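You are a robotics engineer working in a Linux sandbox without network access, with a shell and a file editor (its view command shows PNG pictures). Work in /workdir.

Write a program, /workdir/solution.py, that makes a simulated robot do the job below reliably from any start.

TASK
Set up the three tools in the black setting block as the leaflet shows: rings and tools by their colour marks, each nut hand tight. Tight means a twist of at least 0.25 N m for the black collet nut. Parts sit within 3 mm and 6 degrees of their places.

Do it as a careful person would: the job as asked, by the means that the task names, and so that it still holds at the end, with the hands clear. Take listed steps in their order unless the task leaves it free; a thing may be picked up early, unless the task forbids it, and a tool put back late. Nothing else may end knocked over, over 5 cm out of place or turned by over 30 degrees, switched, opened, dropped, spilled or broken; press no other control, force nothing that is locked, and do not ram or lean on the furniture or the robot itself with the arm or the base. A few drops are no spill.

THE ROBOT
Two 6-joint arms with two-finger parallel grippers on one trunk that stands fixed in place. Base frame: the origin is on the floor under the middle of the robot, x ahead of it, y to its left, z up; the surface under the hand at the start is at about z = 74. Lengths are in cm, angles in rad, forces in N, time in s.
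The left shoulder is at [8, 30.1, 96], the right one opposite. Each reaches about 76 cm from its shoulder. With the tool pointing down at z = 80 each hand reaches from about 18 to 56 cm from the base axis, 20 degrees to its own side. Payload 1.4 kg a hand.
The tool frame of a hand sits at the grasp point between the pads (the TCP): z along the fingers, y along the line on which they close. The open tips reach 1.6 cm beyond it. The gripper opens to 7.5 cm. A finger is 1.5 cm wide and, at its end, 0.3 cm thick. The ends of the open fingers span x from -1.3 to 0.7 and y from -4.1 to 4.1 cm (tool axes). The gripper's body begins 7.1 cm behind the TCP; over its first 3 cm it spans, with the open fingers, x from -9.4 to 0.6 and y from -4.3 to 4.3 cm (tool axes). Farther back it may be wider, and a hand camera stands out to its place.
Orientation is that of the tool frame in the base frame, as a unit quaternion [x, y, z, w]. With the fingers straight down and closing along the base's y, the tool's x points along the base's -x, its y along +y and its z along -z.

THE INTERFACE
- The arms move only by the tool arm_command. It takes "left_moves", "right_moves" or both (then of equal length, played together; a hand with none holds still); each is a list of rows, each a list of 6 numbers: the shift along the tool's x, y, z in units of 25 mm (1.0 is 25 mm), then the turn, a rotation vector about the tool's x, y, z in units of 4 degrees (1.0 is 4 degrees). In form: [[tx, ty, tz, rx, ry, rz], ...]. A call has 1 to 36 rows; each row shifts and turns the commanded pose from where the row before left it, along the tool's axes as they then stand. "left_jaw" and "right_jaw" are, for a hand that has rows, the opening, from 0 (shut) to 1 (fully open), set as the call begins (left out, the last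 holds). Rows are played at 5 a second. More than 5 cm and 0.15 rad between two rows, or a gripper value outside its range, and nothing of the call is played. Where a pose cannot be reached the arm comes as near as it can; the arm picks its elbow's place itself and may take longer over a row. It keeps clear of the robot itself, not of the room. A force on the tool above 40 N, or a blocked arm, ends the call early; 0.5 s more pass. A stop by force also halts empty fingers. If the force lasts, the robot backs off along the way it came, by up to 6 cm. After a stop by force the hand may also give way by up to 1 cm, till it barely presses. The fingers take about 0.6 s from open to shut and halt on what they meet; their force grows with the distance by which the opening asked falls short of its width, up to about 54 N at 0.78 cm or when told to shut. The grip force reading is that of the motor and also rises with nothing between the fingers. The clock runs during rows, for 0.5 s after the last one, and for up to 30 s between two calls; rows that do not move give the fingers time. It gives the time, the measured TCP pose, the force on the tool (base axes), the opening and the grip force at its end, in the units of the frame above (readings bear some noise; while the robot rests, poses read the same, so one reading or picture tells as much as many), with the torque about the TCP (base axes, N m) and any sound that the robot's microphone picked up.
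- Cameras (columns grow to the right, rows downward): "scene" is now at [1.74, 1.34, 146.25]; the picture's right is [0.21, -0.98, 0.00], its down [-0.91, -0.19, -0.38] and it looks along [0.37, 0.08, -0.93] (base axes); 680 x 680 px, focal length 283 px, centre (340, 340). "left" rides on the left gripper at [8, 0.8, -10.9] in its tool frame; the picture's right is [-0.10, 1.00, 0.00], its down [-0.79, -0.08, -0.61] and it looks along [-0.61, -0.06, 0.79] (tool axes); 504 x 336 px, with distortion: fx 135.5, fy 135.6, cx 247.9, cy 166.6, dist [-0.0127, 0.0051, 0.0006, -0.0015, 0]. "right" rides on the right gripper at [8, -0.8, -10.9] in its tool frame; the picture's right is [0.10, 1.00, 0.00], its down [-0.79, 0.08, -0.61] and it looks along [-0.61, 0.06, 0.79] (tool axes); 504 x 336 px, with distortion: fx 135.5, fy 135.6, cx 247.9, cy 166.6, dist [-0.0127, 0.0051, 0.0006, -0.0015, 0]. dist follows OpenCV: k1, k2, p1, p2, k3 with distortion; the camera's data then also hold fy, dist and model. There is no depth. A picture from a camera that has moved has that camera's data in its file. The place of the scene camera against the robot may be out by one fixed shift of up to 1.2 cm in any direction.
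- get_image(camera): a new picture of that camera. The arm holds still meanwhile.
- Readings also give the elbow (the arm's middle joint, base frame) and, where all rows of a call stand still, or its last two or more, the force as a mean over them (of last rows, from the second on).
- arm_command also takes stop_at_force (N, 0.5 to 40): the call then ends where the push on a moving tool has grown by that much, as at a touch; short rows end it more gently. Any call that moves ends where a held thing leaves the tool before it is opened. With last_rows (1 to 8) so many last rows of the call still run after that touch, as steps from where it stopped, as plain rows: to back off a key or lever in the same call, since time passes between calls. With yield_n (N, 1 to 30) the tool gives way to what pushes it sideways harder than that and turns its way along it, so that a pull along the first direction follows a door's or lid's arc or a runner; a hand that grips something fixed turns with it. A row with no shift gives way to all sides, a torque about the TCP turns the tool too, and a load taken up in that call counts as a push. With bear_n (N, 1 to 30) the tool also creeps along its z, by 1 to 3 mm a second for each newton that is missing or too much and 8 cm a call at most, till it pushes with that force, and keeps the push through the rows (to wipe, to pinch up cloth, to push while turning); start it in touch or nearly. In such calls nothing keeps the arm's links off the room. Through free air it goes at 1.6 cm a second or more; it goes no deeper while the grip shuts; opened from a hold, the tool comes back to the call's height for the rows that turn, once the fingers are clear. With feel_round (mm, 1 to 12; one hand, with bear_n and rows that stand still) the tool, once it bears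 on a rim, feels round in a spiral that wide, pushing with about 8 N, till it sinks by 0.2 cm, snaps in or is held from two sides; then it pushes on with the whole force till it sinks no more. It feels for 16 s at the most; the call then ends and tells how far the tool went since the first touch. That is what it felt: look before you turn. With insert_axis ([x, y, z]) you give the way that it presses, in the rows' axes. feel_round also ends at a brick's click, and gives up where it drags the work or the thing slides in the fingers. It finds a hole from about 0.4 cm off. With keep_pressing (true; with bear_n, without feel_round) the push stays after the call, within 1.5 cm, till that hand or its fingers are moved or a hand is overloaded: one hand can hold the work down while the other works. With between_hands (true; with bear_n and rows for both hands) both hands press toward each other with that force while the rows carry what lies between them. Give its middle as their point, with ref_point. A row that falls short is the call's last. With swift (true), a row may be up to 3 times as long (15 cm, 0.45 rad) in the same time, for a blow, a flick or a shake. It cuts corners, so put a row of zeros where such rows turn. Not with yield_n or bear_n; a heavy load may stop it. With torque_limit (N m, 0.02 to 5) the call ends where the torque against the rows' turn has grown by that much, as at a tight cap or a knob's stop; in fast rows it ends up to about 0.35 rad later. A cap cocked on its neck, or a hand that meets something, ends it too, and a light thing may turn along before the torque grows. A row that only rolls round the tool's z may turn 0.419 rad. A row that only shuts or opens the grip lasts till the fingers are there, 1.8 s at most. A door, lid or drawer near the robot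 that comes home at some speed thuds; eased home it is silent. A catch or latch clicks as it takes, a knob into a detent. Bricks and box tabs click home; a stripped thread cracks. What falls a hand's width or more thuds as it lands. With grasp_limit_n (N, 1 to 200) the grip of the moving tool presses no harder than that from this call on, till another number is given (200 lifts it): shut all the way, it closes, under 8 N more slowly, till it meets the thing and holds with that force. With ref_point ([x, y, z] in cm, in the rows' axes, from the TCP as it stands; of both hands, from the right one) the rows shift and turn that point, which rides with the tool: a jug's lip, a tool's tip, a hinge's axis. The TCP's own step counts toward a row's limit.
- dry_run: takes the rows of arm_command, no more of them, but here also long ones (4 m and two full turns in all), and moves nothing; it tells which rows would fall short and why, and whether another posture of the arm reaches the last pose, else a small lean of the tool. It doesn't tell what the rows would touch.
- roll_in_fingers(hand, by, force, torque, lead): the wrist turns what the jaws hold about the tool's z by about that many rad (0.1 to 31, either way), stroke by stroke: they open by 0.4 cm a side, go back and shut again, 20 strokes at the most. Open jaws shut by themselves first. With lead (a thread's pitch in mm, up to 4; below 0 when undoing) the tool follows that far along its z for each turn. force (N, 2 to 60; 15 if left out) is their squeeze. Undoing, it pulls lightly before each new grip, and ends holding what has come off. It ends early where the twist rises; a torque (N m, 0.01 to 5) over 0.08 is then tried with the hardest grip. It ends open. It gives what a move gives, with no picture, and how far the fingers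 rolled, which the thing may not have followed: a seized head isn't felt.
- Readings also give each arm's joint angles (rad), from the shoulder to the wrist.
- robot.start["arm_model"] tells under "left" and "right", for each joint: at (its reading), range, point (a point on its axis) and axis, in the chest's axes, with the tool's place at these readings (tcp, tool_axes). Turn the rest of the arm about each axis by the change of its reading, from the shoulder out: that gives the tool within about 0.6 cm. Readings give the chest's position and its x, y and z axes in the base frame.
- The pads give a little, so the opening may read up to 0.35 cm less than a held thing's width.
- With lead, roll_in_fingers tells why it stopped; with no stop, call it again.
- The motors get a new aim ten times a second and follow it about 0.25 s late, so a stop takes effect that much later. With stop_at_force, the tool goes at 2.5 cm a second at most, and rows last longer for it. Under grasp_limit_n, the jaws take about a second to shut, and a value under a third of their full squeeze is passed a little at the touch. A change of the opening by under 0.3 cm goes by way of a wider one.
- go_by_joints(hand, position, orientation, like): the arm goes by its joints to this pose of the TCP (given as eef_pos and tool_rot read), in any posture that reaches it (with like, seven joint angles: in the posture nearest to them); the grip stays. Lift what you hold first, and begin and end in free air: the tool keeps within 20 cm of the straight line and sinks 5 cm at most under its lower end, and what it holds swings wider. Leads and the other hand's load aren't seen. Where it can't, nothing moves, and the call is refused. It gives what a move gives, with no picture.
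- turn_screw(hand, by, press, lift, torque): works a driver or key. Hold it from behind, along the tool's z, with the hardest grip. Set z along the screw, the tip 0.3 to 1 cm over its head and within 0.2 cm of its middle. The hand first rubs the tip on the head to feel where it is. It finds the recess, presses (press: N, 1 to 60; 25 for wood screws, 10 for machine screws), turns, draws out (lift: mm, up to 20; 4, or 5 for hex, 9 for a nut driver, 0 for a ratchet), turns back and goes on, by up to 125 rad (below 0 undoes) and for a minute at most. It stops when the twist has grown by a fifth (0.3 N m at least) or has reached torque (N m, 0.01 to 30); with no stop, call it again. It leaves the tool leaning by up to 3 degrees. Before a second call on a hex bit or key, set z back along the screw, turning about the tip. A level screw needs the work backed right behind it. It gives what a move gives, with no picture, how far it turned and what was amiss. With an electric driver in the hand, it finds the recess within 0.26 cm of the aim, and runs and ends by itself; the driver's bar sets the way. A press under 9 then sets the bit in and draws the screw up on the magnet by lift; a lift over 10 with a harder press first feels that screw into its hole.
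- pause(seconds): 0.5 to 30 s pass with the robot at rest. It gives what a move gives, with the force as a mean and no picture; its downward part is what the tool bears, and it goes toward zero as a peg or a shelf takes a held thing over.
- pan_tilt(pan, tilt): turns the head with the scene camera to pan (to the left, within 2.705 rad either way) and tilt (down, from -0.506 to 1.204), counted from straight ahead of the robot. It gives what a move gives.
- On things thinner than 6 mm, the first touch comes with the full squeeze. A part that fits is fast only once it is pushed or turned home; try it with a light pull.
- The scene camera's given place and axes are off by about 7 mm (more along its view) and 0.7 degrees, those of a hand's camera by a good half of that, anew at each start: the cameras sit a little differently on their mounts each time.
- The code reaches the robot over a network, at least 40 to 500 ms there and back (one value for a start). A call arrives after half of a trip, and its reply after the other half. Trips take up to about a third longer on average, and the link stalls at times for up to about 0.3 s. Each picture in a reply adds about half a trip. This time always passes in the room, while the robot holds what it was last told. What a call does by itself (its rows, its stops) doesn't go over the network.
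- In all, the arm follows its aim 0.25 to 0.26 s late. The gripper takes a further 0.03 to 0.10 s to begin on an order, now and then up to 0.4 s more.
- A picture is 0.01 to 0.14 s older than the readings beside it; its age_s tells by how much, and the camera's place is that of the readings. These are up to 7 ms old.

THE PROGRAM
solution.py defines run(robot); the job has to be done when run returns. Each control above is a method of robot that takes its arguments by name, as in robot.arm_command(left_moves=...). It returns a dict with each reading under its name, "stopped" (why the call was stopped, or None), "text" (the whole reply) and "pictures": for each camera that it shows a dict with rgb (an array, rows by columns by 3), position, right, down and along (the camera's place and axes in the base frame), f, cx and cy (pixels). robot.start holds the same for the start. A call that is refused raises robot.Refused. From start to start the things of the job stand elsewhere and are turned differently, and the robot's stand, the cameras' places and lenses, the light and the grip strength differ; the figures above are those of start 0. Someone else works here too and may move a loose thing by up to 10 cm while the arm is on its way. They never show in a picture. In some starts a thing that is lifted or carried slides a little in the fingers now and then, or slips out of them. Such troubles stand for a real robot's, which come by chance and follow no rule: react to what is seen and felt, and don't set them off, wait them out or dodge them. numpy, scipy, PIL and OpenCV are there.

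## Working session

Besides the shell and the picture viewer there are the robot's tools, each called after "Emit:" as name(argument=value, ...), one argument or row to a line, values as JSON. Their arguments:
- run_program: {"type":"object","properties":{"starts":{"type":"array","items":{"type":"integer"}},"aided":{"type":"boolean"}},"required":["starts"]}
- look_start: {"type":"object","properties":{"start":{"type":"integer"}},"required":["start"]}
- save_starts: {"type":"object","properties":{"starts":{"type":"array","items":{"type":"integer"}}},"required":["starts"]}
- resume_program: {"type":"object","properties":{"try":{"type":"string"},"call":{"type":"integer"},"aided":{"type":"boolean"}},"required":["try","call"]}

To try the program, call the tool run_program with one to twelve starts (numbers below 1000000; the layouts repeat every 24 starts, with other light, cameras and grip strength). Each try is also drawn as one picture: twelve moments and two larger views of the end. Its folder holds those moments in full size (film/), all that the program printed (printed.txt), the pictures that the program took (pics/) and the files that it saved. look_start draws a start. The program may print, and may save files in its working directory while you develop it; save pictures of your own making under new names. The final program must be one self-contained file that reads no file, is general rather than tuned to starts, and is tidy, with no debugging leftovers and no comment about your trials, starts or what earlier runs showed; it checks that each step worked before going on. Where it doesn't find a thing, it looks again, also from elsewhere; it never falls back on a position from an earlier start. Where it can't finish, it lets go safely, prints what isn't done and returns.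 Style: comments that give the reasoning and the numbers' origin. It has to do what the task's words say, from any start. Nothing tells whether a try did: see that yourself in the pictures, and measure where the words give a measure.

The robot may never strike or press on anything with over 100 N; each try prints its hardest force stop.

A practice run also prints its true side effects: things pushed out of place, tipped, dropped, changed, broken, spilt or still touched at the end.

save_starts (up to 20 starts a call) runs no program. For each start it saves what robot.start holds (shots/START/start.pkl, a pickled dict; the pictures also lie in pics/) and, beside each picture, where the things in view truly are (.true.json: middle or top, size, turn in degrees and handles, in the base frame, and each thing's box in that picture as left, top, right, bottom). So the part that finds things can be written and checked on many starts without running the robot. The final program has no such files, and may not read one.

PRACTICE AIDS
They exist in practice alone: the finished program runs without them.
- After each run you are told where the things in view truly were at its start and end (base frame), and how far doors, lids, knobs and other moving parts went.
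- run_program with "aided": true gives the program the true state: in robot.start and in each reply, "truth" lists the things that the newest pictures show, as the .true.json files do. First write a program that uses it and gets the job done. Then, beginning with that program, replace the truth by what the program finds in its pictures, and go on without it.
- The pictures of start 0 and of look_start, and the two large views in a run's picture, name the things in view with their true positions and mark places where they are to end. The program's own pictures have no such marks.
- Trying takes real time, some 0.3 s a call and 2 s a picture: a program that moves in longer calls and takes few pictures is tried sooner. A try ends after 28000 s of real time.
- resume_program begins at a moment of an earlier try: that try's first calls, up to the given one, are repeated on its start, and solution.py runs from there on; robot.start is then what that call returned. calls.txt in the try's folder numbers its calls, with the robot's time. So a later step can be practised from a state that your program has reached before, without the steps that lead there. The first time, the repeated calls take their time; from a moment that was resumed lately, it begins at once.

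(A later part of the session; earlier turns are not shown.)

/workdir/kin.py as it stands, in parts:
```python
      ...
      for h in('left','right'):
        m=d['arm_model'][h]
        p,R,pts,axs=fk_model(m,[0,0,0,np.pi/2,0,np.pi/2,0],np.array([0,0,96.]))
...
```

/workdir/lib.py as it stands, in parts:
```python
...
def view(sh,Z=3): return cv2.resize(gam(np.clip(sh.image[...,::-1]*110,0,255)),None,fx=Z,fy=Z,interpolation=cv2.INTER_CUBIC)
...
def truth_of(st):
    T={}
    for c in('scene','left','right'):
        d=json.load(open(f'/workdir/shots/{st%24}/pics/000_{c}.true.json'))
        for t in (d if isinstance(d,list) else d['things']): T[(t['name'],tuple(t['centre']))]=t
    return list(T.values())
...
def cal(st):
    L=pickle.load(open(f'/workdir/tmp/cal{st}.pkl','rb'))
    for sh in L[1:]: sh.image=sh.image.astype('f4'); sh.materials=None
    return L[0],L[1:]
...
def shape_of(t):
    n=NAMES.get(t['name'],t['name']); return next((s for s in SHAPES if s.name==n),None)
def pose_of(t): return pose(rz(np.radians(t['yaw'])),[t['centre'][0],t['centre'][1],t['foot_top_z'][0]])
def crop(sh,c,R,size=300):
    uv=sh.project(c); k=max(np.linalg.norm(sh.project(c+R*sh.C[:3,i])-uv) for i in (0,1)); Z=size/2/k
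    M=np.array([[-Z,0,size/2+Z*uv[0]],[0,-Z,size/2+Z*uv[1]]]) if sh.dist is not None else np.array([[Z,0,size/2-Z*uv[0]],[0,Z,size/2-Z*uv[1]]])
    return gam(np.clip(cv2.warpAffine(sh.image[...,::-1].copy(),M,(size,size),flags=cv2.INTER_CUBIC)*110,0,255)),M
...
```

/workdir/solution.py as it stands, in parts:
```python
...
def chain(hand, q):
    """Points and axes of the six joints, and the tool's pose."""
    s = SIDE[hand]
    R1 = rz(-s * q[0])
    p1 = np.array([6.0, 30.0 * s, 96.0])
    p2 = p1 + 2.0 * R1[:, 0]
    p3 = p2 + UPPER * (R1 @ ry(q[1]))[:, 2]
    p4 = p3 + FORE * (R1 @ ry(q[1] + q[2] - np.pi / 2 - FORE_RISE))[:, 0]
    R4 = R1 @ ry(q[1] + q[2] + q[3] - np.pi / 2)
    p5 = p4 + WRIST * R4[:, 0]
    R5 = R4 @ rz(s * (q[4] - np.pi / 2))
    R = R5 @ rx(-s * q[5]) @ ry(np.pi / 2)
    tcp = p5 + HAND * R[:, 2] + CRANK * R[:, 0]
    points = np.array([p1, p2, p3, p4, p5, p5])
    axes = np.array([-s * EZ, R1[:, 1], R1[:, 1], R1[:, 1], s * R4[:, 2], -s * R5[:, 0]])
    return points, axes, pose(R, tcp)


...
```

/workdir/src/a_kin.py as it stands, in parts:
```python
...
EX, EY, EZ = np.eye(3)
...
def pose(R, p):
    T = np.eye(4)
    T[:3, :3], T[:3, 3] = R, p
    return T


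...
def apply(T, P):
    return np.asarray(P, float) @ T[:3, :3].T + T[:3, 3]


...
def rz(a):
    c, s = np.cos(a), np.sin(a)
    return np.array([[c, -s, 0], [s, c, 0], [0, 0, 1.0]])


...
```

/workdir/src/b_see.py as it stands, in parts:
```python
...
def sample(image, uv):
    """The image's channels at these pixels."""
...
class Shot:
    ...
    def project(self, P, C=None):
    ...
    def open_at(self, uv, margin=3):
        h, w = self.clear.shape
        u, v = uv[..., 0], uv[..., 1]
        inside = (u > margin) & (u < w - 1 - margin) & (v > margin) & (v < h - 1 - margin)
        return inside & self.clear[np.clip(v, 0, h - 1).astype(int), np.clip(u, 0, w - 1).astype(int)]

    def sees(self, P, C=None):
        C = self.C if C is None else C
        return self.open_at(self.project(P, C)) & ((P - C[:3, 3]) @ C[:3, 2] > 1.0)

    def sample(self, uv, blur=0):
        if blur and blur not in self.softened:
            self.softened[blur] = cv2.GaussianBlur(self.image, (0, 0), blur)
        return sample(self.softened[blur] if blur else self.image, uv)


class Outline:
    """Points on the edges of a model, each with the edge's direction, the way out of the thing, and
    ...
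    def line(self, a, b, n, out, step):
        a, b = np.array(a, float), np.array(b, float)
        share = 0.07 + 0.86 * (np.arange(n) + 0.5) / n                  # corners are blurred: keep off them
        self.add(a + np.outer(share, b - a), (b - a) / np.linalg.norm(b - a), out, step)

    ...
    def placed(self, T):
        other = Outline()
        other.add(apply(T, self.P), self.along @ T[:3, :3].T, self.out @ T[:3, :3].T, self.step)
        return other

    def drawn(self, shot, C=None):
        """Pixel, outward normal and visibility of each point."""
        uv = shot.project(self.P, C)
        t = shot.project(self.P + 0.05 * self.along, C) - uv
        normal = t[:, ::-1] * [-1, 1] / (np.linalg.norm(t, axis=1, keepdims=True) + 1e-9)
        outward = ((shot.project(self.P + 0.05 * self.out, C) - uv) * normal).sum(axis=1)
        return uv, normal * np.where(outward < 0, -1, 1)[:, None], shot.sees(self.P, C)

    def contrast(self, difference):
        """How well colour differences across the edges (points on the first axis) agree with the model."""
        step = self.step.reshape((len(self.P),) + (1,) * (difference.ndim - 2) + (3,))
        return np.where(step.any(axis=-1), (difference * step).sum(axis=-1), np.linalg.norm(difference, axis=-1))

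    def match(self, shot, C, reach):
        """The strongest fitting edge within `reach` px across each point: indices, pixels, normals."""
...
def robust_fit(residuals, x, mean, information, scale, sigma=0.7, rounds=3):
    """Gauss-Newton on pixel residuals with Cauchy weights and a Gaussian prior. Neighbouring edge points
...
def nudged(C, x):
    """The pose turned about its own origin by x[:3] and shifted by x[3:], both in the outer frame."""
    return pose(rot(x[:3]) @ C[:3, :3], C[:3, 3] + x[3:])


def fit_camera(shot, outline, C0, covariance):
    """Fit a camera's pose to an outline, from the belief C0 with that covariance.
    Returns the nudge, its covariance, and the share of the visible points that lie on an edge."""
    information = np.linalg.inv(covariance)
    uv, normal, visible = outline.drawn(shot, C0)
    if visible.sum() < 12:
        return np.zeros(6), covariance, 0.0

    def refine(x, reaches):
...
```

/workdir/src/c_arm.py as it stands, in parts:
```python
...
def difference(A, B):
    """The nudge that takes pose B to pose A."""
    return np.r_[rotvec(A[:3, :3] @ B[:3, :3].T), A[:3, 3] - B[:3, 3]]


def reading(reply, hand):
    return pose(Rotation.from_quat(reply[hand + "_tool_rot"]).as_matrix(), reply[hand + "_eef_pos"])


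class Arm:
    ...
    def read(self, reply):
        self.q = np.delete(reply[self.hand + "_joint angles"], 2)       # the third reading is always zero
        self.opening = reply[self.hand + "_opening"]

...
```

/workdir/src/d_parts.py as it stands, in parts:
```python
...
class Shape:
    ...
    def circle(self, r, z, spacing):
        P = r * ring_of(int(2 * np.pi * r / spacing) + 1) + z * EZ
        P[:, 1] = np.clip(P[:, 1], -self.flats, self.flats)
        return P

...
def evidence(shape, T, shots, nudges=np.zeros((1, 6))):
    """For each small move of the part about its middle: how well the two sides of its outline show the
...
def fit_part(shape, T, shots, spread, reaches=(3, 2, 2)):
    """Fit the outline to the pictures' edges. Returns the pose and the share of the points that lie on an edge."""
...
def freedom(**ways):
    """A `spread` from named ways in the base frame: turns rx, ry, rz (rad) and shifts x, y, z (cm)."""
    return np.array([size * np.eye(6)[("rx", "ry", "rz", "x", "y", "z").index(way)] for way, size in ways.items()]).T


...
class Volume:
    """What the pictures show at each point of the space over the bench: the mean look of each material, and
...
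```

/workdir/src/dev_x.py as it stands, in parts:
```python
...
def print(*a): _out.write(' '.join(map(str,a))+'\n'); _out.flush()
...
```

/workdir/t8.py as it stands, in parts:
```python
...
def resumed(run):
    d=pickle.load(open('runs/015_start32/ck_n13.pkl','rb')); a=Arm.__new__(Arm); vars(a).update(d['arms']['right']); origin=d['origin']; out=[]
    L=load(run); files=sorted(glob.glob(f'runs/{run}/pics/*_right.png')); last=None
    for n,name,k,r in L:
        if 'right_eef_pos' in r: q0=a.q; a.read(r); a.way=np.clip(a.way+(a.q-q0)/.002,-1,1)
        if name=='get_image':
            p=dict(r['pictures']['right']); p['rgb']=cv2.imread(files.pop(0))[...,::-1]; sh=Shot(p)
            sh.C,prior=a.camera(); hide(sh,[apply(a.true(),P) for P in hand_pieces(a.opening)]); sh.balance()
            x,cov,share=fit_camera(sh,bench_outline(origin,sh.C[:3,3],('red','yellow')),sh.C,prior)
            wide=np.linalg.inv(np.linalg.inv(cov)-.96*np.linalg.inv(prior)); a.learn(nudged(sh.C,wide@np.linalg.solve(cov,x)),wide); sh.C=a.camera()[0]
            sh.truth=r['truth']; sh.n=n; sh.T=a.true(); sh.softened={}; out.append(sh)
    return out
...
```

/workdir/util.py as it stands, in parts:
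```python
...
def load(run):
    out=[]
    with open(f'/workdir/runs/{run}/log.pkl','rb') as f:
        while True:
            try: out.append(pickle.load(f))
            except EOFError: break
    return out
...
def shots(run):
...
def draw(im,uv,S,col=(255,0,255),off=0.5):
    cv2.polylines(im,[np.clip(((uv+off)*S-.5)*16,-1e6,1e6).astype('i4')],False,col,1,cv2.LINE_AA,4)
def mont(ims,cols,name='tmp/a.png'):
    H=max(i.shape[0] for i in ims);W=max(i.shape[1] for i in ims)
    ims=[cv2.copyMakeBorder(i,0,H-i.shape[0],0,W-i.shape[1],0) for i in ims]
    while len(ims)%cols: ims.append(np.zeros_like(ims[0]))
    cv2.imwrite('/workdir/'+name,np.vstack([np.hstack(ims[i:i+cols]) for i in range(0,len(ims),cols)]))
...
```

```bash
cd /workdir; cat > t15.py <<'E'
exec(open('lib.py').read())
np.set_printoptions(precision=2)
o,S=cal(32); print(o)
for st in range(24):
    for t in truth_of(st):
        if shape_of(t) is None: print(st,t['name'],t['centre'],t['size'],t['yaw'],end=' | ')
print()
Tl=pose(rz(np.radians(-4)),[67.4,-4.3,74])
ims=[]
for sh in [S[0]]+sorted(S[1:],key=lambda s:abs(s.C[1,3]+4))[:5]:
    im=view(sh,1.5)
    P=apply(Tl,[(-9.65,-21,0),(-9.65,21,0),(9.65,21,26.5),(9.65,-21,26.5),(-9.65,-21,0)])
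    P=np.vstack([np.linspace(a,b,20) for a,b in zip(P[:-1],P[1:])]); draw(im,sh.project(P),1.5); ims.append(im[:504,:756] if sh.dist is not None else im[100:604,130:886])
mont(ims,2)
E
python3 t15.py | cut -c1-3000
```

```text
[ 49.5 -11.1  74. ]
0 brass bush [33.9, -39.1, 75.0] [3.8, 3.8, 2.0] -90.0 | 1 brass bush [33.9, -39.1, 75.0] [3.8, 3.8, 2.0] -90.0 | 2 collet stand [45.9, -39.1, 74.8] [16.0, 4.0, 1.7] -90.0 | 3 aluminium gripper finger [38.9, 40.9, 77.1] [2.6, 3.0, 6.2] -90.0 | 4 brass bush [33.9, -49.1, 75.0] [3.8, 3.8, 2.0] -90.0 | 5 square flange [42.9, -45.1, 74.8] [4.6, 4.6, 1.6] -95.0 | 6 brass bush [38.9, -44.1, 75.0] [3.8, 3.8, 2.0] -90.0 | 7 aluminium gripper finger [43.9, 50.9, 77.1] [2.6, 3.0, 6.2] -90.0 | 8 collet stand [45.9, -39.1, 74.8] [16.0, 4.0, 1.7] -90.0 | 9 aluminium gripper finger [38.9, 37.9, 77.1] [2.6, 3.0, 6.2] -90.0 | 10 collet stand [45.9, -29.1, 74.8] [16.0, 4.0, 1.7] -90.0 | 11 aluminium gripper finger [33.9, 40.9, 77.1] [2.6, 3.0, 6.2] -90.0 | 12 aluminium gripper finger [43.9, 55.9, 77.1] [2.6, 3.0, 6.2] -90.0 | 13 collet stand [45.9, -24.1, 74.8] [16.0, 4.0, 1.7] -90.0 | 14 aluminium gripper finger [38.9, 45.9, 77.1] [2.6, 3.0, 6.2] -90.0 | 15 brass bush [43.9, -54.1, 75.0] [3.8, 3.8, 2.0] -90.0 | 16 collet stand [50.9, -34.1, 74.8] [16.0, 4.0, 1.7] -90.0 | 17 collet stand [50.9, -14.1, 74.8] [16.0, 4.0, 1.7] -90.0 | 18 square flange [42.9, -45.1, 74.8] [4.6, 4.6, 1.6] -95.0 | 19 brass bush [38.9, -49.1, 75.0] [3.8, 3.8, 2.0] -90.0 | 20 square flange [42.9, -50.1, 74.8] [4.6, 4.6, 1.6] -95.0 | 21 brass bush [38.9, -44.1, 75.0] [3.8, 3.8, 2.0] -90.0 | 22 square flange [37.9, -55.1, 74.8] [4.6, 4.6, 1.6] -95.0 | 23 collet stand [41.6, -24.0, 74.8] [16.0, 4.0, 1.7] -118.0 | 
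```

View /workdir/tmp/a.png

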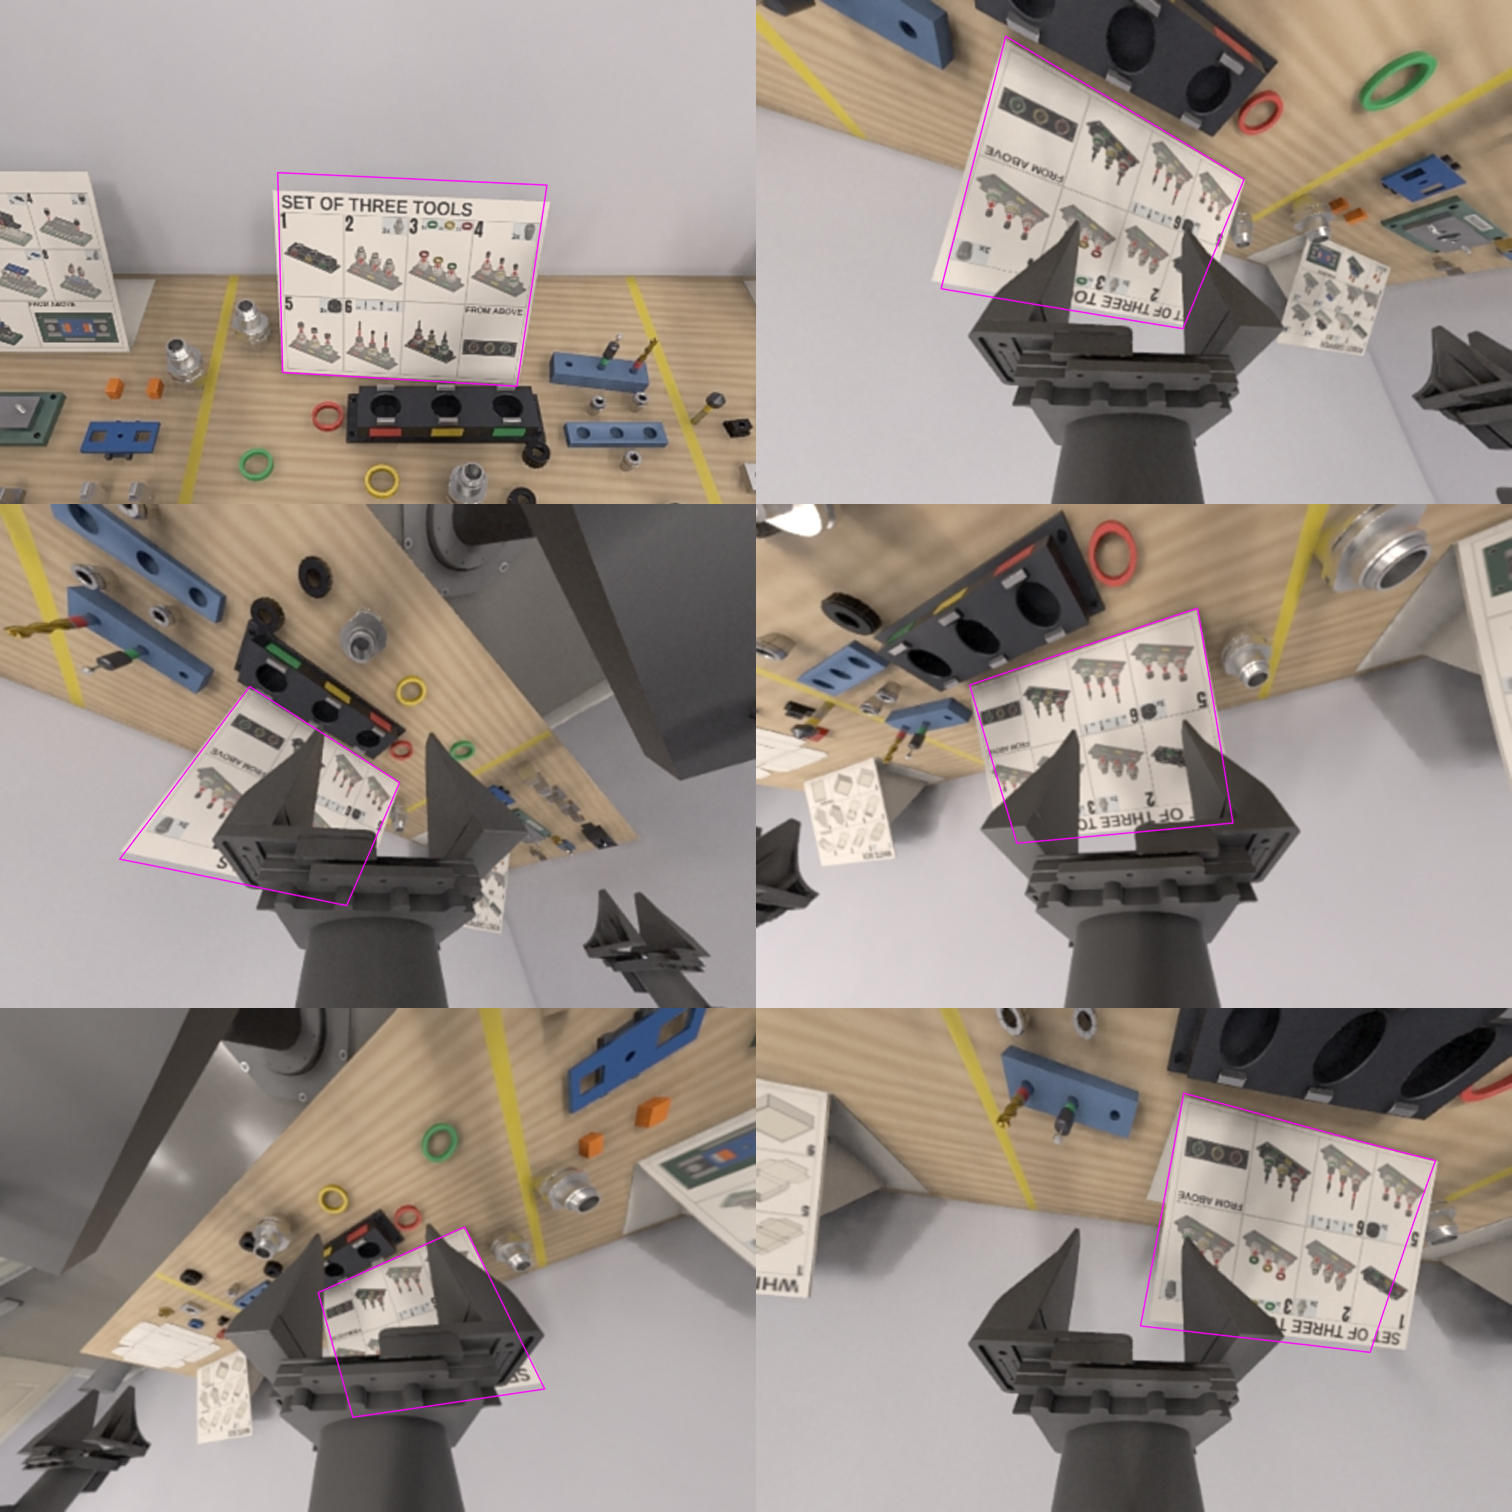

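```bash
cd /workdir; cat > t15.py <<'E'
exec(open('lib.py').read())
np.set_printoptions(precision=2)
def leaf(w=21,d=15.5,h=26.3):
    o=Outline(); W=(0.2,0.5,1)
    o.line((0,-w,0.1),(0,w,0.1),30,-EX-EZ,W)
    for s in (1,-1): o.line((0,s*w,0.1),(d,s*w,h),24,s*EY,(1,1,1))
    o.line((d,-w,h),(d,w,h),20,EX+EZ,(1,1,.3))
    return o
for st in range(24,36):
    o,S=cal(st); t0=__import__('time').time()
    ol=leaf(); best=None
    G=np.array([(a,x,y) for a in np.radians([-6,-3,0,3,6]) for x in np.arange(5,17,.7) for y in np.arange(-12,12,.7)])
    sc=np.zeros(len(G))
    P=np.stack([ol.P[:,0,None]-G[:,0]*ol.P[:,1,None]+G[:,1],ol.P[:,1,None]+G[:,0]*ol.P[:,0,None]+G[:,2],ol.P[:,2,None]+0*G[:,0]],-1)+o
    for sh in S:
        n=ol.placed(pose(np.eye(3),o+[10,0,0])).drawn(sh)[1][:,None]*2
        uv=sh.project(P); g=ol.contrast(sh.sample(uv-n,1.5)-sh.sample(uv+n,1.5)); sc+=(np.clip(g,-.3,.3)*sh.open_at(uv)).sum(0)
    x=np.r_[G[sc.argmax()],21,15.5,26.3]; x0=x.copy()
    mk=lambda v:leaf(*v[3:]).placed(pose(rz(v[0]),o+[v[1],v[2],0]))
    for reach in (6,4,3,2):
        M=[(sh,)+mk(x).match(sh,sh.C,reach) for sh in S[1:]]
        def res(v):
            P=mk(v).P; return np.concatenate([((sh.project(P[i])-f)*n).sum(1) for sh,i,f,n in M])
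        x,cov,r=robust_fit(res,x,x0,np.eye(6)*.01,reach/4)
    print(st,o[:2],x0[:3],x,np.degrees(x[0]).round(1),(abs(r)<1).mean().round(2),round(__import__('time').time()-t0,1))
E
python3 t15.py
```

```text
24 [49.5 18.9] [-0.05 12.    1.3 ] [-0.04 12.44  1.33 21.05 14.55 26.47] -2.1 0.95 0.5
25 [49.5 18.9] [ 0.05  9.9  -4.3 ] [ 0.03 10.   -4.27 21.06 14.54 26.56] 2.0 0.95 0.5
26 [ 49.5 -11.1] [ 0.  12.7 -0.8] [ 0.01 12.86 -0.62 20.99 14.63 26.39] 0.6 0.96 0.4
27 [54.5 -6.1] [ 0.  13.4  3.4] [-0.02 13.5   3.62 21.03 14.52 26.66] -1.0 0.95 0.4
28 [49.5  8.9] [ 0.05 13.4   0.6 ] [ 0.04 13.99  1.1  21.08 14.49 26.62] 2.3 0.91 0.4
29 [54.5  3.9] [ 0.05 12.7   6.9 ] [ 0.08 12.84  6.51 21.03 14.68 26.45] 4.7 0.96 0.4
30 [54.5 13.9] [0.1 6.4 6.9] [ 0.09  6.08  6.86 21.05 14.74 26.42] 5.3 0.91 0.4
31 [59.5  3.9] [ 0.  12.7  0.6] [ 0.01 13.49  0.85 21.05 14.57 26.5 ] 0.4 1.0 0.4
32 [ 49.5 -11.1] [-0.05  8.5   6.9 ] [-0.06  8.42  7.36 20.99 14.65 26.42] -3.6 0.96 0.4
33 [ 54.5 -16.1] [ 0.05 11.3  -0.1 ] [ 0.04 11.58 -0.08 21.07 14.59 26.6 ] 2.3 0.92 0.4
34 [49.5 -1.1] [ 0.  14.1 -0.1] [ 0.   14.31  0.02 21.06 14.62 26.51] 0.2 0.93 0.4
35 [49.5 -6.1] [ 0.  14.1 -0.1] [ 0.01 14.53 -0.13 21.06 14.63 26.48] 0.4 0.93 0.4
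```

```bash
cd /workdir; cat > t16.py <<'E'
exec(open('lib.py').read())
ims=[]
for st in (25,27,32,35):
    o,S=cal(st); TR=truth_of(st); V=Volume(S)
    H=np.cumprod((V.bare<.5)&V.seen,axis=2).sum(2).astype('f4')
    H=cv2.morphologyEx(H,cv2.MORPH_OPEN,np.ones((2,2)))
    im=cv2.applyColorMap(np.clip(H*32,0,255).astype('u1'),cv2.COLORMAP_JET); im[H==0]=255
    K=5; im=cv2.resize(im,None,fx=K,fy=K,interpolation=cv2.INTER_NEAREST)
    for t in TR:
        c=t['centre']; cv2.circle(im,(int(((c[1]+70)/.5+.5)*K),int(((c[0]-23)/.5+.5)*K)),int(min(t['size'][:2])*K),(255,0,255),2)
    ims.append(cv2.resize(im[::-1,::-1],None,fx=.7,fy=.7))
mont(ims,2)
E
python3 t16.py
```

```text
(no output)
```

View /workdir/tmp/a.png

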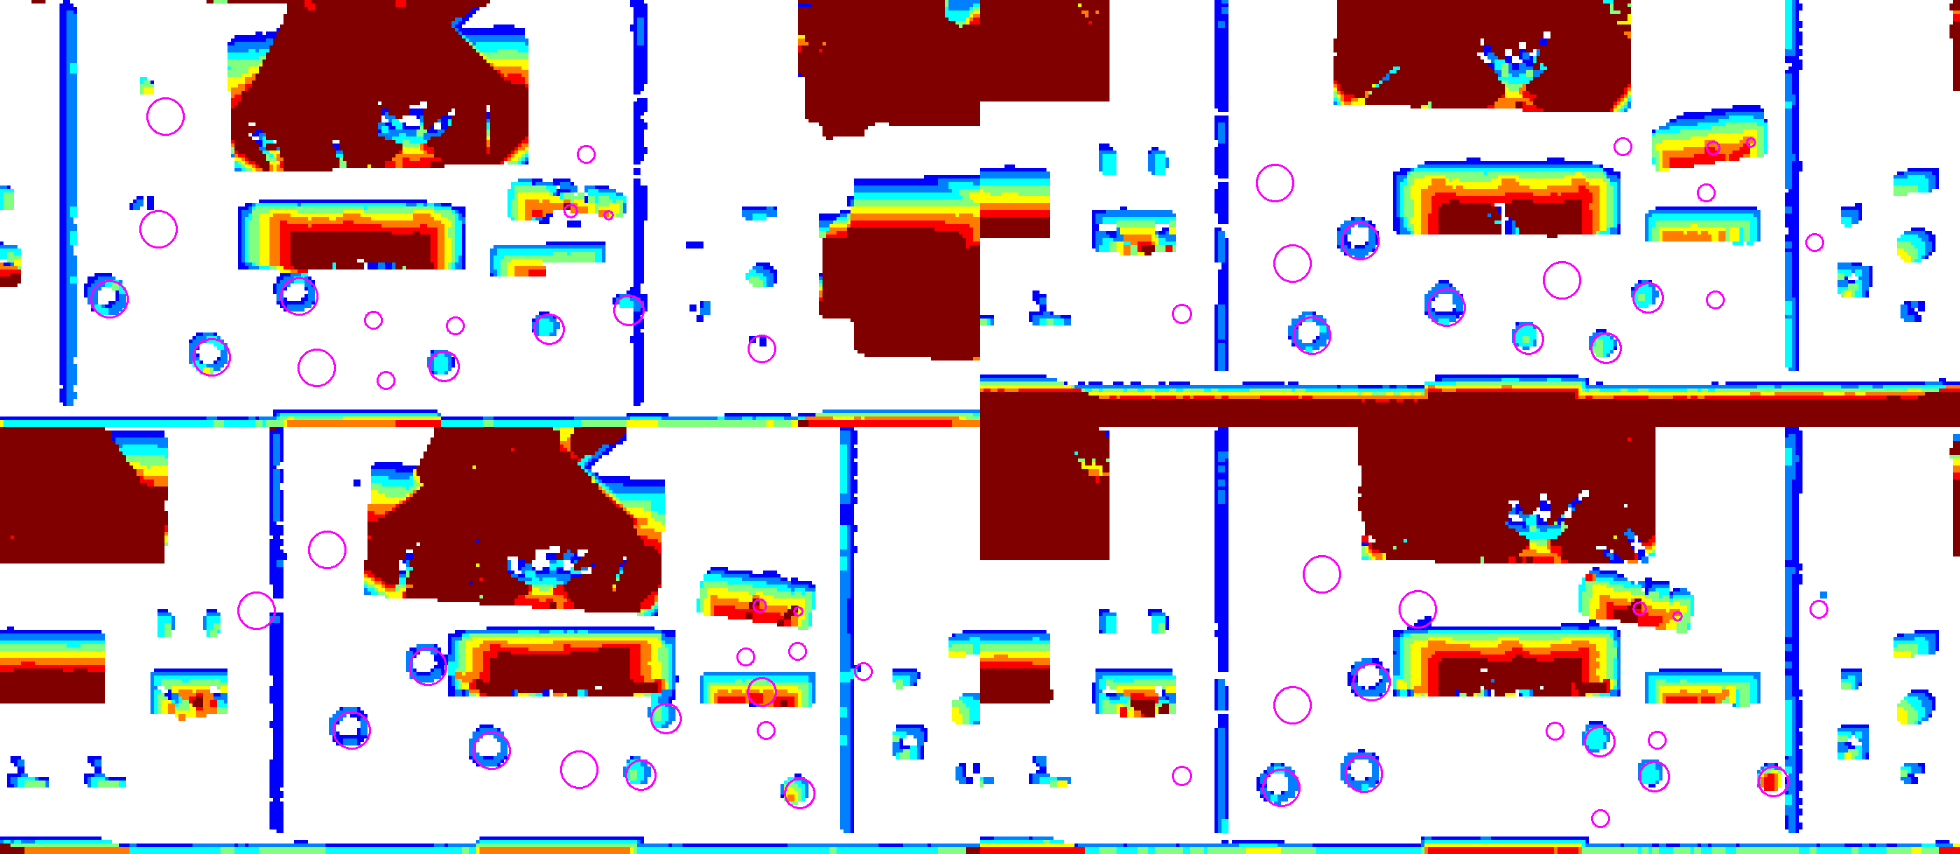

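```bash
cd /workdir
cat src/exp2.py src/exp4.py; python3 - <<'E'
exec(open('util.py').read())
import re,collections
C=collections.Counter()
for d in sorted(os.listdir('runs')):
    if not os.path.exists(f'runs/{d}/log.pkl'): continue
    for n,name,k,r in load(d):
        for l in r.get('text','').split('\n'):
            if l and not l.startswith(('time','left_','right_','chest','head')): C[re.sub(r'-?[\d.]+','#',l)[:260]]+=1
for l,c in C.most_common(30): print(c,l)
r=load('015_start32')[20][3]; print({k:v for k,v in r.items() if k not in('truth','text')})
E
```

```text
def mkrows(T0,T1,v=3.5,w=7):
    rv=rotvec(T0[:3,:3].T@T1[:3,:3]); d=T1[:3,3]-T0[:3,3]
    n=int(max(1,np.ceil(np.linalg.norm(d)/v),np.ceil(np.degrees(np.linalg.norm(rv))/w)))
    out=[];R=T0[:3,:3]
    for i in range(n):
        out.append([*(R.T@d/n/2.5),*(np.degrees(rv)/n/4)]); R=R@rot(rv/n)
    return [[float(x) for x in r] for r in out]
def run(robot):
    robot=Rec(robot); s=robot.start
    cmd={h:pose(Rotation.from_quat(s[h+'_tool_rot']).as_matrix(),s[h+'_eef_pos']) for h in HANDS}
    def goT(h,T,**k):
        print(inverse(h,T))
        r=robot.arm_command(**{h+'_moves':mkrows(cmd[h],T)},**k); cmd[h]=T; robot.note(cmd=T,hand=h); print(r['stopped'],r[h+'_eef_pos']); return r
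    def go(h,p,yaw,lean,**k): return goT(h,pose(attitude(np.radians(yaw),np.radians(lean)),p),**k)
    go('left',[38,12,90],0,0)
    go('right',[44,-6,108],60,45,right_jaw=0.0); robot.get_image(camera='right')
    go('right',[46,-1,104],50,45); robot.get_image(camera='right')
    go('left',[38,12,90],-90,0,left_jaw=1); robot.get_image(camera='right')
    go('left',[38,12,90],-90,0,left_jaw=0.3); robot.get_image(camera='right')
    go('right',[40,-30,100],0,20)
    go('left',[40,5,108],-90,60,left_jaw=1.0); robot.pan_tilt(pan=0.2,tilt=0.8); robot.get_image(camera='scene')
def run(robot):
    robot=Rec(robot); rig,L,R=boot(robot); N='bare collet chuck'
    t=truth(rig,N,np.array([42,32])); c=np.array(t['centre']); print(t)
    swing(rig,{R:at([36,-45,104],-20,30)})
    head=-10; lean=30; bore=rig.origin+[0,10,0]
    G=at([c[0],c[1],74+7.4],head,lean); up=lambda T,h:shifted(T,[0,0,h])
    rig.go(L,up(G,14),up(G,6),jaw=6.0); tell(rig,L,'pre',up(G,6)); sh=rig.look(L); tell(rig,L,'seen %.2f'%sh.share,up(G,6))
    rig.go(L,up(G,2.5)); tell(rig,L,'pre2',up(G,2.5)); sh=rig.look(L); tell(rig,L,'seen %.2f'%sh.share,up(G,2.5))
    rig.go(L,G,step=1); tell(rig,L,'down',G)
    for k in range(2): rig.settle(L,G); tell(rig,L,'settled',G,N)
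    rig.play({L:[L.wanted]*5},jaw=0,free=False); tell(rig,L,'grip',G,N); rig.look(L); print(rig.reply['text'])
    rig.go(L,up(G,3),step=1); tell(rig,L,'lift',up(G,3),N); 
    rig.go(L,up(G,7),step=1); tell(rig,L,'lift',up(G,7),N); sh=rig.look(L); tell(rig,L,'seen %.2f'%sh.share,up(G,7),N)
    # flats to +-x: long side (yaw) along y
    turn=np.degrees(wrap(np.radians(90-t['yaw']),np.pi)); print('turn',turn)
    P=at([bore[0],bore[1],74+7.4+0.8],head+turn,lean)
    rig.go(L,up(P,6),up(P,5)); tell(rig,L,'over',up(P,5),N); sh=rig.look(L); tell(rig,L,'seen %.2f'%sh.share,up(P,5),N)
    rig.go(L,up(P,3.8),step=1); tell(rig,L,'over',up(P,3.8),N); rig.settle(L,up(P,3.8)); tell(rig,L,'settled',up(P,3.8),N); sh=rig.look(L); tell(rig,L,'seen %.2f'%sh.share,up(P,3.8),N)
    for h in (3,2,1,0,-1,-2):
        rig.go(L,up(P,h),step=.5,free=False); tell(rig,L,'in %d'%h,up(P,h),N)
    print(rig.reply['text']); rig.look(L)
    rig.go(L,up(P,0),step=1,free=False); tell(rig,L,'ease',P,N)
    rig.play({L:[L.wanted]*4},jaw=6,free=False); tell(rig,L,'open',P,N)
    rig.go(L,up(P,6)); tell(rig,L,'away',up(P,6),N); rig.look(L)
1101 right joints allow a turn about the tool's z of: [#, #]
570 left joints allow a turn about the tool's z of: [#, #]
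3 left hand out of reach, approached as far as the arm can: row # (row #: joint # at its end (# is at the shoulder); short by # cm and # rad)
3 right hand out of reach, approached as far as the arm can: row # (row #: joint # at its end (# is at the shoulder); short by # cm and # rad)
2 stopped in row # (right hand): the held thing left the tool; the commanded pose is now the measured one
2 heard: thud
1 left hand out of reach, approached as far as the arm can: row # (row #: the arm would meet the other arm; short by # cm and # rad)
{'stopped': None, 'time': 30.2, 'left_eef_pos': [35.51, 45.71, 105.08], 'left_tool_rot': [-0.171, 0.943, 0.062, 0.279], 'left_wrist_force': [2.1, 0.8, 1.3], 'left_mean force': [1.98, 1.04, 1.08], 'left_ft_torque': [0.02, -0.03, -0.05], 'left_opening': 7.49, 'left_grip_force': 0.2, 'left_joint angles': [-0.501, -0.101, 0.0, 1.698, 0.967, 1.515, -0.124], 'left_elbow': [5.39, 29.69, 122.27], 'right_eef_pos': [34.42, -12.7, 82.02], 'right_tool_rot': [-0.348, 0.894, 0.119, 0.255], 'right_wrist_force': [-0.4, 0.3, 2.6], 'right_mean force': [-0.83, 0.25, 3.38], 'right_ft_torque': [-0.08, 0.14, 0.0], 'right_opening': 3.94, 'right_grip_force': 58.7, 'right_joint angles': [0.489, 0.157, 0.0, 2.412, 0.024, 1.4, -0.208], 'right_elbow': [11.41, -27.1, 122.08], "right joints allow a turn about the tool's z of": [2.443, -1.92], 'chest position': [-0.01, -0.01, 95.99], 'chest axes': [[1.0, 0.0, 0.0], [0.0, 1.0, 0.0], [0.0, 0.0, 1.0]], 'head pan, tilt': [-0.002, 1.002], 'pictures': {}}
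```

```bash
cd /workdir; ls runs; python3 - <<'E'
exec(open('util.py').read())
for s in shots('008_start32'):
    if s['cam']!='scene':
        T=s['T']; z=T[:3,2]; print(s['n'],s['cam'],T[:3,3].round(),'lean',np.degrees(np.arccos(-z[2])).round(),'yaw',np.degrees(np.arctan2(-T[0,1],T[1,1])).round(),s['last'][s['cam']+'_opening'])
for d in sorted(os.listdir('runs')):
    if not os.path.exists(f'runs/{d}/log.pkl'): continue
    for n,name,k,r in load(d):
        if 'out of reach' in r.get('text','') or 'left the tool' in r.get('text',''): print(d,n,r['stopped'],[x for x in r if 'reach' in x or 'heard' in x])
E
```

```text
003_start1
004_start0
005_start0
005_start11
005_start7
006_start0
007_start0
008_start24
008_start25
008_start26
008_start27
008_start28
008_start29
008_start30
008_start31
008_start32
008_start33
008_start34
008_start35
009_start24
010_start24
011_start24
012_start24
012_start29
013_start32
014_start32
015_start32
015_start56
016_start32
017_start32
0 right [ 22. -51.  98.] lean 1.0 yaw -0.0 7.49
0 left [27.  3. 98.] lean 1.0 yaw -0.0 7.49
4 left [ 46.  48. 114.] lean 71.0 yaw 25.0 7.49
5 right [ 46. -48. 114.] lean 71.0 yaw -25.0 7.49
7 left [ 46.  48. 114.] lean 71.0 yaw 25.0 4.1
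8 right [ 46. -48. 114.] lean 71.0 yaw -25.0 4.1
10 left [ 46.  48. 114.] lean 71.0 yaw 25.0 0.82
11 right [ 46. -48. 114.] lean 71.0 yaw -25.0 0.82
13 left [ 34.  10. 100.] lean 8.0 yaw -30.0 7.49
14 right [ 34. -52. 100.] lean 8.0 yaw -30.0 7.49
16 left [ 32.  30. 100.] lean 7.0 yaw 0.0 7.49
17 right [ 32. -30. 100.] lean 7.0 yaw -0.0 7.49
19 left [ 34.  52. 100.] lean 8.0 yaw 30.0 7.49
20 right [ 34. -10. 100.] lean 9.0 yaw 30.0 7.49
22 left [ 52.  50. 100.] lean 28.0 yaw 11.0 7.49
23 right [ 51.  -8. 100.] lean 28.0 yaw 16.0 7.49
25 left [ 56.  30. 100.] lean 26.0 yaw 0.0 7.49
26 right [ 56. -30. 100.] lean 26.0 yaw -0.0 7.49
28 left [52.  8. 99.] lean 27.0 yaw -15.0 7.49
29 right [ 52. -50.  99.] lean 27.0 yaw -10.0 7.49
005_start0 1 None ['left hand out of reach, approached as far as the arm can']
005_start0 2 None ['right hand out of reach, approached as far as the arm can']
005_start11 1 None ['left hand out of reach, approached as far as the arm can']
005_start11 2 None ['right hand out of reach, approached as far as the arm can']
005_start7 1 None ['left hand out of reach, approached as far as the arm can']
005_start7 2 None ['right hand out of reach, approached as far as the arm can']
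007_start0 6 None ['left hand out of reach, approached as far as the arm can']
014_start32 23 stopped in row 6 (right hand): the held thing left the tool; the commanded pose is now the measured one []
014_start32 50 stopped in row 7 (right hand): the held thing left the tool; the commanded pose is now the measured one ['heard']
```

```bash
cd /workdir; cp -r src tmp/src_old; cat > src/a_kin.py <<'E'
"""Set up three tools in the setting block as the leaflet shows: chucks, rings, collets, nuts, tools.

The arms read a few degrees off, so the block itself serves as the measure: each picture is fitted to its
edges, and the arms' errors are worked out from those fits. All poses are 4 x 4 matrices in that
corrected frame (cm, rad); most functions also take stacks of them.
"""
import cv2
import numpy as np
from scipy.optimize import linear_sum_assignment
from scipy.spatial.transform import Rotation

HANDS = ("left", "right")
SIDE = {"left": 1.0, "right": -1.0}
EX, EY, EZ = np.eye(3)
TABLE = 74.0


# ---------------------------------------------------------------------------------------------
# Poses and kinematics

def rot(v):
    return cv2.Rodrigues(np.asarray(v, float))[0]


def rotvec(R):
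    return Rotation.from_matrix(R).as_rotvec()


def about(axis, angle):
    """The turn about the x, y or z axis (0, 1, 2)."""
    R, i, j = np.zeros(np.shape(angle) + (3, 3)), (axis + 1) % 3, (axis + 2) % 3
    c, s = np.cos(angle), np.sin(angle)
    R[..., axis, axis], R[..., i, i], R[..., j, j], R[..., j, i], R[..., i, j] = 1, c, c, s, -s
    return R


def pose(R=np.eye(3), p=np.zeros(3)):
    T = np.zeros(np.broadcast_shapes(np.shape(R)[:-2], np.shape(p)[:-1]) + (4, 4))
    T[..., :3, :3], T[..., :3, 3], T[..., 3, 3] = R, p, 1
    return T


def inv(T):
    return np.linalg.inv(T)


def apply(T, P):
    return np.asarray(P, float) @ T[..., :3, :3].swapaxes(-1, -2) + (T[:3, 3] if T.ndim == 2 else T[..., None, :3, 3])


def shifted(T, by):
    return pose(T[..., :3, :3], T[..., :3, 3] + by)


def raised(T, height):
    return shifted(T, np.multiply.outer(height, EZ))


def spun(T, angle):
    """The pose turned about its own z."""
    return T @ pose(about(2, angle))


def nudged(T, x):
    """The pose turned about its own origin by x[:3] and shifted by x[3:], both in the outer frame."""
    return pose(rot(x[:3]) @ T[..., :3, :3], T[..., :3, 3] + x[3:])


def difference(A, B):
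    """The nudge that takes pose B to pose A."""
    return np.r_[rotvec(A[:3, :3] @ B[:3, :3].T), A[:3, 3] - B[:3, 3]]


def attitude(heading, lean):
    """Tool axes with the closing line level and the fingers leaning out toward the heading."""
    return about(2, heading) @ about(1, np.pi - lean)


# The arm's links and joint ranges, from robot.start["arm_model"]. The TCP lies CRANK off the roll axis.
UPPER, FORE, FORE_RISE = 26.4, np.hypot(24.5, 6.0), np.arctan2(6.0, 24.5)
WRIST, HAND, CRANK = 7.4, 16.63, 4.4
SHOULDER = {hand: np.array([6.0, 30.0 * SIDE[hand], 96.0]) for hand in HANDS}
Q_LOW = np.array([-2.583, -1.536, 0.035, -1.536, 0.035, -2.059])
Q_HIGH = np.array([3.019, 2.059, 3.054, 1.536, 3.107, 2.059])


def chain(hand, q):
    """Points and axes of the six joints, and the tool's pose."""
    s, q = SIDE[hand], np.moveaxis(q, -1, 0)
    R1 = about(2, -s * q[0])
    p2 = SHOULDER[hand] + 2.0 * R1[..., 0]
    p3 = p2 + UPPER * (R1 @ about(1, q[1]))[..., 2]
    p4 = p3 + FORE * (R1 @ about(1, q[1] + q[2] - np.pi / 2 - FORE_RISE))[..., 0]
    R4 = R1 @ about(1, q[1] + q[2] + q[3] - np.pi / 2)
    p5 = p4 + WRIST * R4[..., 0]
    R5 = R4 @ about(2, s * (q[4] - np.pi / 2))
    R = R5 @ about(0, -s * q[5]) @ about(1, np.pi / 2)
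    points = np.array([p2 - 2.0 * R1[..., 0], p2, p3, p4, p5, p5])
    axes = np.array([-s * R1[..., 2], R1[..., 1], R1[..., 1], R1[..., 1], s * R4[..., 2], -s * R5[..., 0]])
    return points, axes, pose(R, p5 + HAND * R[..., 2] + CRANK * R[..., 0])


def forward(hand, q):
    return chain(hand, q)[2]


def inverse(hand, T):
    """Joint angles for a tool pose, with the elbow up; NaN beyond the arm's length."""
    s, R = SIDE[hand], T[..., :3, :3]
    x, y, z = np.moveaxis(T[..., :3, 3] - HAND * R[..., 2] - CRANK * R[..., 0] - SHOULDER[hand], -1, 0)
    heading = np.arctan2(y, x)
    L = about(2, -heading) @ R
    swing, pitch = np.arcsin(np.clip(L[..., 1, 2], -1, 1)), np.arctan2(-L[..., 2, 2], L[..., 0, 2])
    r, h = np.hypot(x, y) - 2.0 - WRIST * np.cos(pitch), z + WRIST * np.sin(pitch)
    c = (r * r + h * h - UPPER ** 2 - FORE ** 2) / (2 * UPPER * FORE)
    bend = np.arccos(np.where(np.abs(c) <= 1, c, np.nan))
    lift, elbow = np.arctan2(r, h) - np.arctan2(FORE * np.sin(bend), UPPER + FORE * c), bend + FORE_RISE
    X = about(2, -swing) @ about(1, -pitch) @ L
    return np.stack([-s * heading, lift, elbow, pitch + np.pi / 2 - lift - elbow,
                     np.pi / 2 + s * swing, -s * np.arctan2(X[..., 2, 1], X[..., 1, 1])], axis=-1)


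def leeway(q):
    """How far a posture is from the nearest joint's end or a straight elbow (rad); negative where out of reach."""
    low = np.maximum(Q_LOW, (-9, -9, FORE_RISE + 0.15, -9, 0.25, -9))   # the wrist, too, whips round near its ends
    high = np.minimum(Q_HIGH, (9, 9, 9, 9, np.pi - 0.25, 9))
    return np.nan_to_num(np.minimum(q - low, high - q).min(axis=-1), nan=-1.0)
E
python3 - <<'E'
import numpy as np
old={}; exec(open('/workdir/tmp/src_old/a_kin.py').read(),old)
exec(open('/workdir/src/a_kin.py').read())
rng=np.random.default_rng(0); q=rng.uniform([-1,-.5,.5,-1.4,.4,-2],[1,1.3,2.5,1.4,2.7,2],(500,6))
for h in HANDS:
    T=forward(h,q); print(np.abs(T-np.array([old['forward'](h,x) for x in q])).max(), np.nanpercentile(np.abs(inverse(h,T)-q).max(1),[50,80,90,100]), np.abs(chain(h,q[0])[0]-old['chain'](h,q[0])[0]).max(),np.abs(chain(h,q[0])[1]-old['chain'](h,q[0])[1]).max())
import timeit; print(timeit.timeit(lambda:inverse('left',T[0]),number=1000),timeit.timeit(lambda:chain('left',q[0]),number=1000))
E
```

```text
0.0 [4.44089210e-16 9.99200722e-16 1.77635684e-15 6.28318531e+00] 0.0 0.0
0.0 [4.44089210e-16 9.99200722e-16 1.77635684e-15 6.28318531e+00] 0.0 0.0
0.03454665500066767 0.041689629999382305
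```

```bash
cd /workdir; python3 - <<'E'
import re
for f in ('b_see','c_arm','d_parts','e_rig'):
    p=f'/workdir/src/{f}.py'; s=open(p).read()
    s=re.sub(r'\brz\((?!=)',r'about(2, ',s); s=re.sub(r'\bry\(',r'about(1, ',s)
    s=s.replace('pose(np.eye(3), ','pose(p=')
    if f=='b_see':
        a=s.index('def nudged'); b=s.index('def fit_camera'); s=s[:a]+s[b:]
    if f=='c_arm':
        a=s.index('def difference'); b=s.index('def reading'); s=s[:a]+s[b:]
    open(p,'w').write(s)
E
cat >> util.py <<'E'
rz=lambda a:about(2,a)
ry=lambda a:about(1,a)
def wrap(a,period=2*np.pi): return (a+period/2)%period-period/2
E
cat > t17.py <<'E'
exec(open('lib.py').read())
np.set_printoptions(precision=2)
s=SHAPES[0]; E=[]; ims=[]
def spin(T,sh):
    A=np.radians(np.arange(0,180,10)); sc=np.array([evidence(s,spun(T,a),sh)[0][0] for a in A])
    T1=spun(T,A[sc.argmax()]); T2,share=fit_part(s,T1,sh,freedom(x=.2,y=.2,rz=.2)); return T1,T2,sc
yaw=lambda T:np.degrees(np.arctan2(T[1,0],T[0,0]))
for st in range(24,36):
    o,S=cal(st)
    for t in truth_of(st):
        if shape_of(t) is not s: continue
        T=pose(p=pose_of(t)[:3,3]); sh=sorted((x for x in S if x.sees(T[None,:3,3]+5*EZ)[0]),key=lambda x:np.linalg.norm(T[:3,3]-x.C[:3,3])/x.focal[0])[:5]
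        T1,T2,sc=spin(T,sh); E.append((wrap(yaw(T1)-t['yaw'],180),wrap(yaw(T2)-t['yaw'],180)))
print(np.array(E).T.round())
for sh in pickle.load(open('tmp/close.pkl','rb')):
    sh.image=sh.image.astype('f4'); sh.materials=None
    for t in sh.truth:
        if shape_of(t) is not s: continue
        T=pose(p=pose_of(t)[:3,3]); d=np.linalg.norm(T[:3,3]+5*EZ-sh.C[:3,3])
        if d>24 or not sh.sees(T[None,:3,3]+5*EZ)[0] or abs(T[2,3]-75)<.2: continue
        T1,T2,sc=spin(T,[sh]); print(sh.n,t['centre'],'d %.0f'%d,t['yaw'],np.round([wrap(yaw(T1)-t['yaw'],180),wrap(yaw(T2)-t['yaw'],180)],1),sc.min().round(2),sc.max().round(2))
        ims.append(crop(sh,T[:3,3]+5*EZ,6.5,300)[0])
mont(ims[:18],6)
E
python3 t17.py
```

```text
[[ 0.  3.  2.  3. -3. -2.  4.  7.  6. -2.  7. -6.  2. -3. -3. 10. -4.  5.  7.  5. -5. -1. -5.  1.  2.  5.  0. -5.  0.  3.  2. -3.  0. -8.  0.  8.]
 [ 1. -1.  5. -0. -2. -2. -0. -1. -3. -0.  1. -0. -0. -1. -1.  1.  0. -1. -3. -1.  0.  1. -2.  1.  1.  1.  0. -0.  2. -0.  0. -2. -2. -2. -0.  2.]]
17 [34.8, -13.0, 78.9] d 18 -15.0 [5.  0.1] 0.42 0.59
21 [34.8, -13.0, 78.9] d 15 -15.0 [5.  0.7] 0.36 0.52
26 [49.6, -21.0, 84.9] d 15 -90.0 [ 0. -4.] 0.29 0.47
30 [49.4, -21.2, 83.4] d 15 -89.0 [-1.  -2.7] 0.31 0.46
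17 [34.8, -13.0, 78.9] d 18 -15.0 [5.  0.7] 0.46 0.64
21 [34.8, -13.0, 78.9] d 15 -15.0 [-5.  -0.8] 0.33 0.53
26 [49.5, -20.8, 84.9] d 15 -89.0 [-1.  -5.7] 0.29 0.46
31 [49.4, -21.2, 83.3] d 15 -90.0 [ 0.  -1.5] 0.29 0.47
17 [42.0, 32.3, 78.9] d 18 -50.0 [ 0.  -0.1] 0.4 0.58
21 [42.0, 32.4, 78.9] d 15 -49.0 [-1.   0.6] 0.42 0.59
26 [49.7, 18.8, 85.2] d 15 -90.0 [-80.  -84.3] 0.17 0.22
28 [49.5, 18.8, 83.5] d 15 -90.0 [10.   5.7] 0.14 0.19
```

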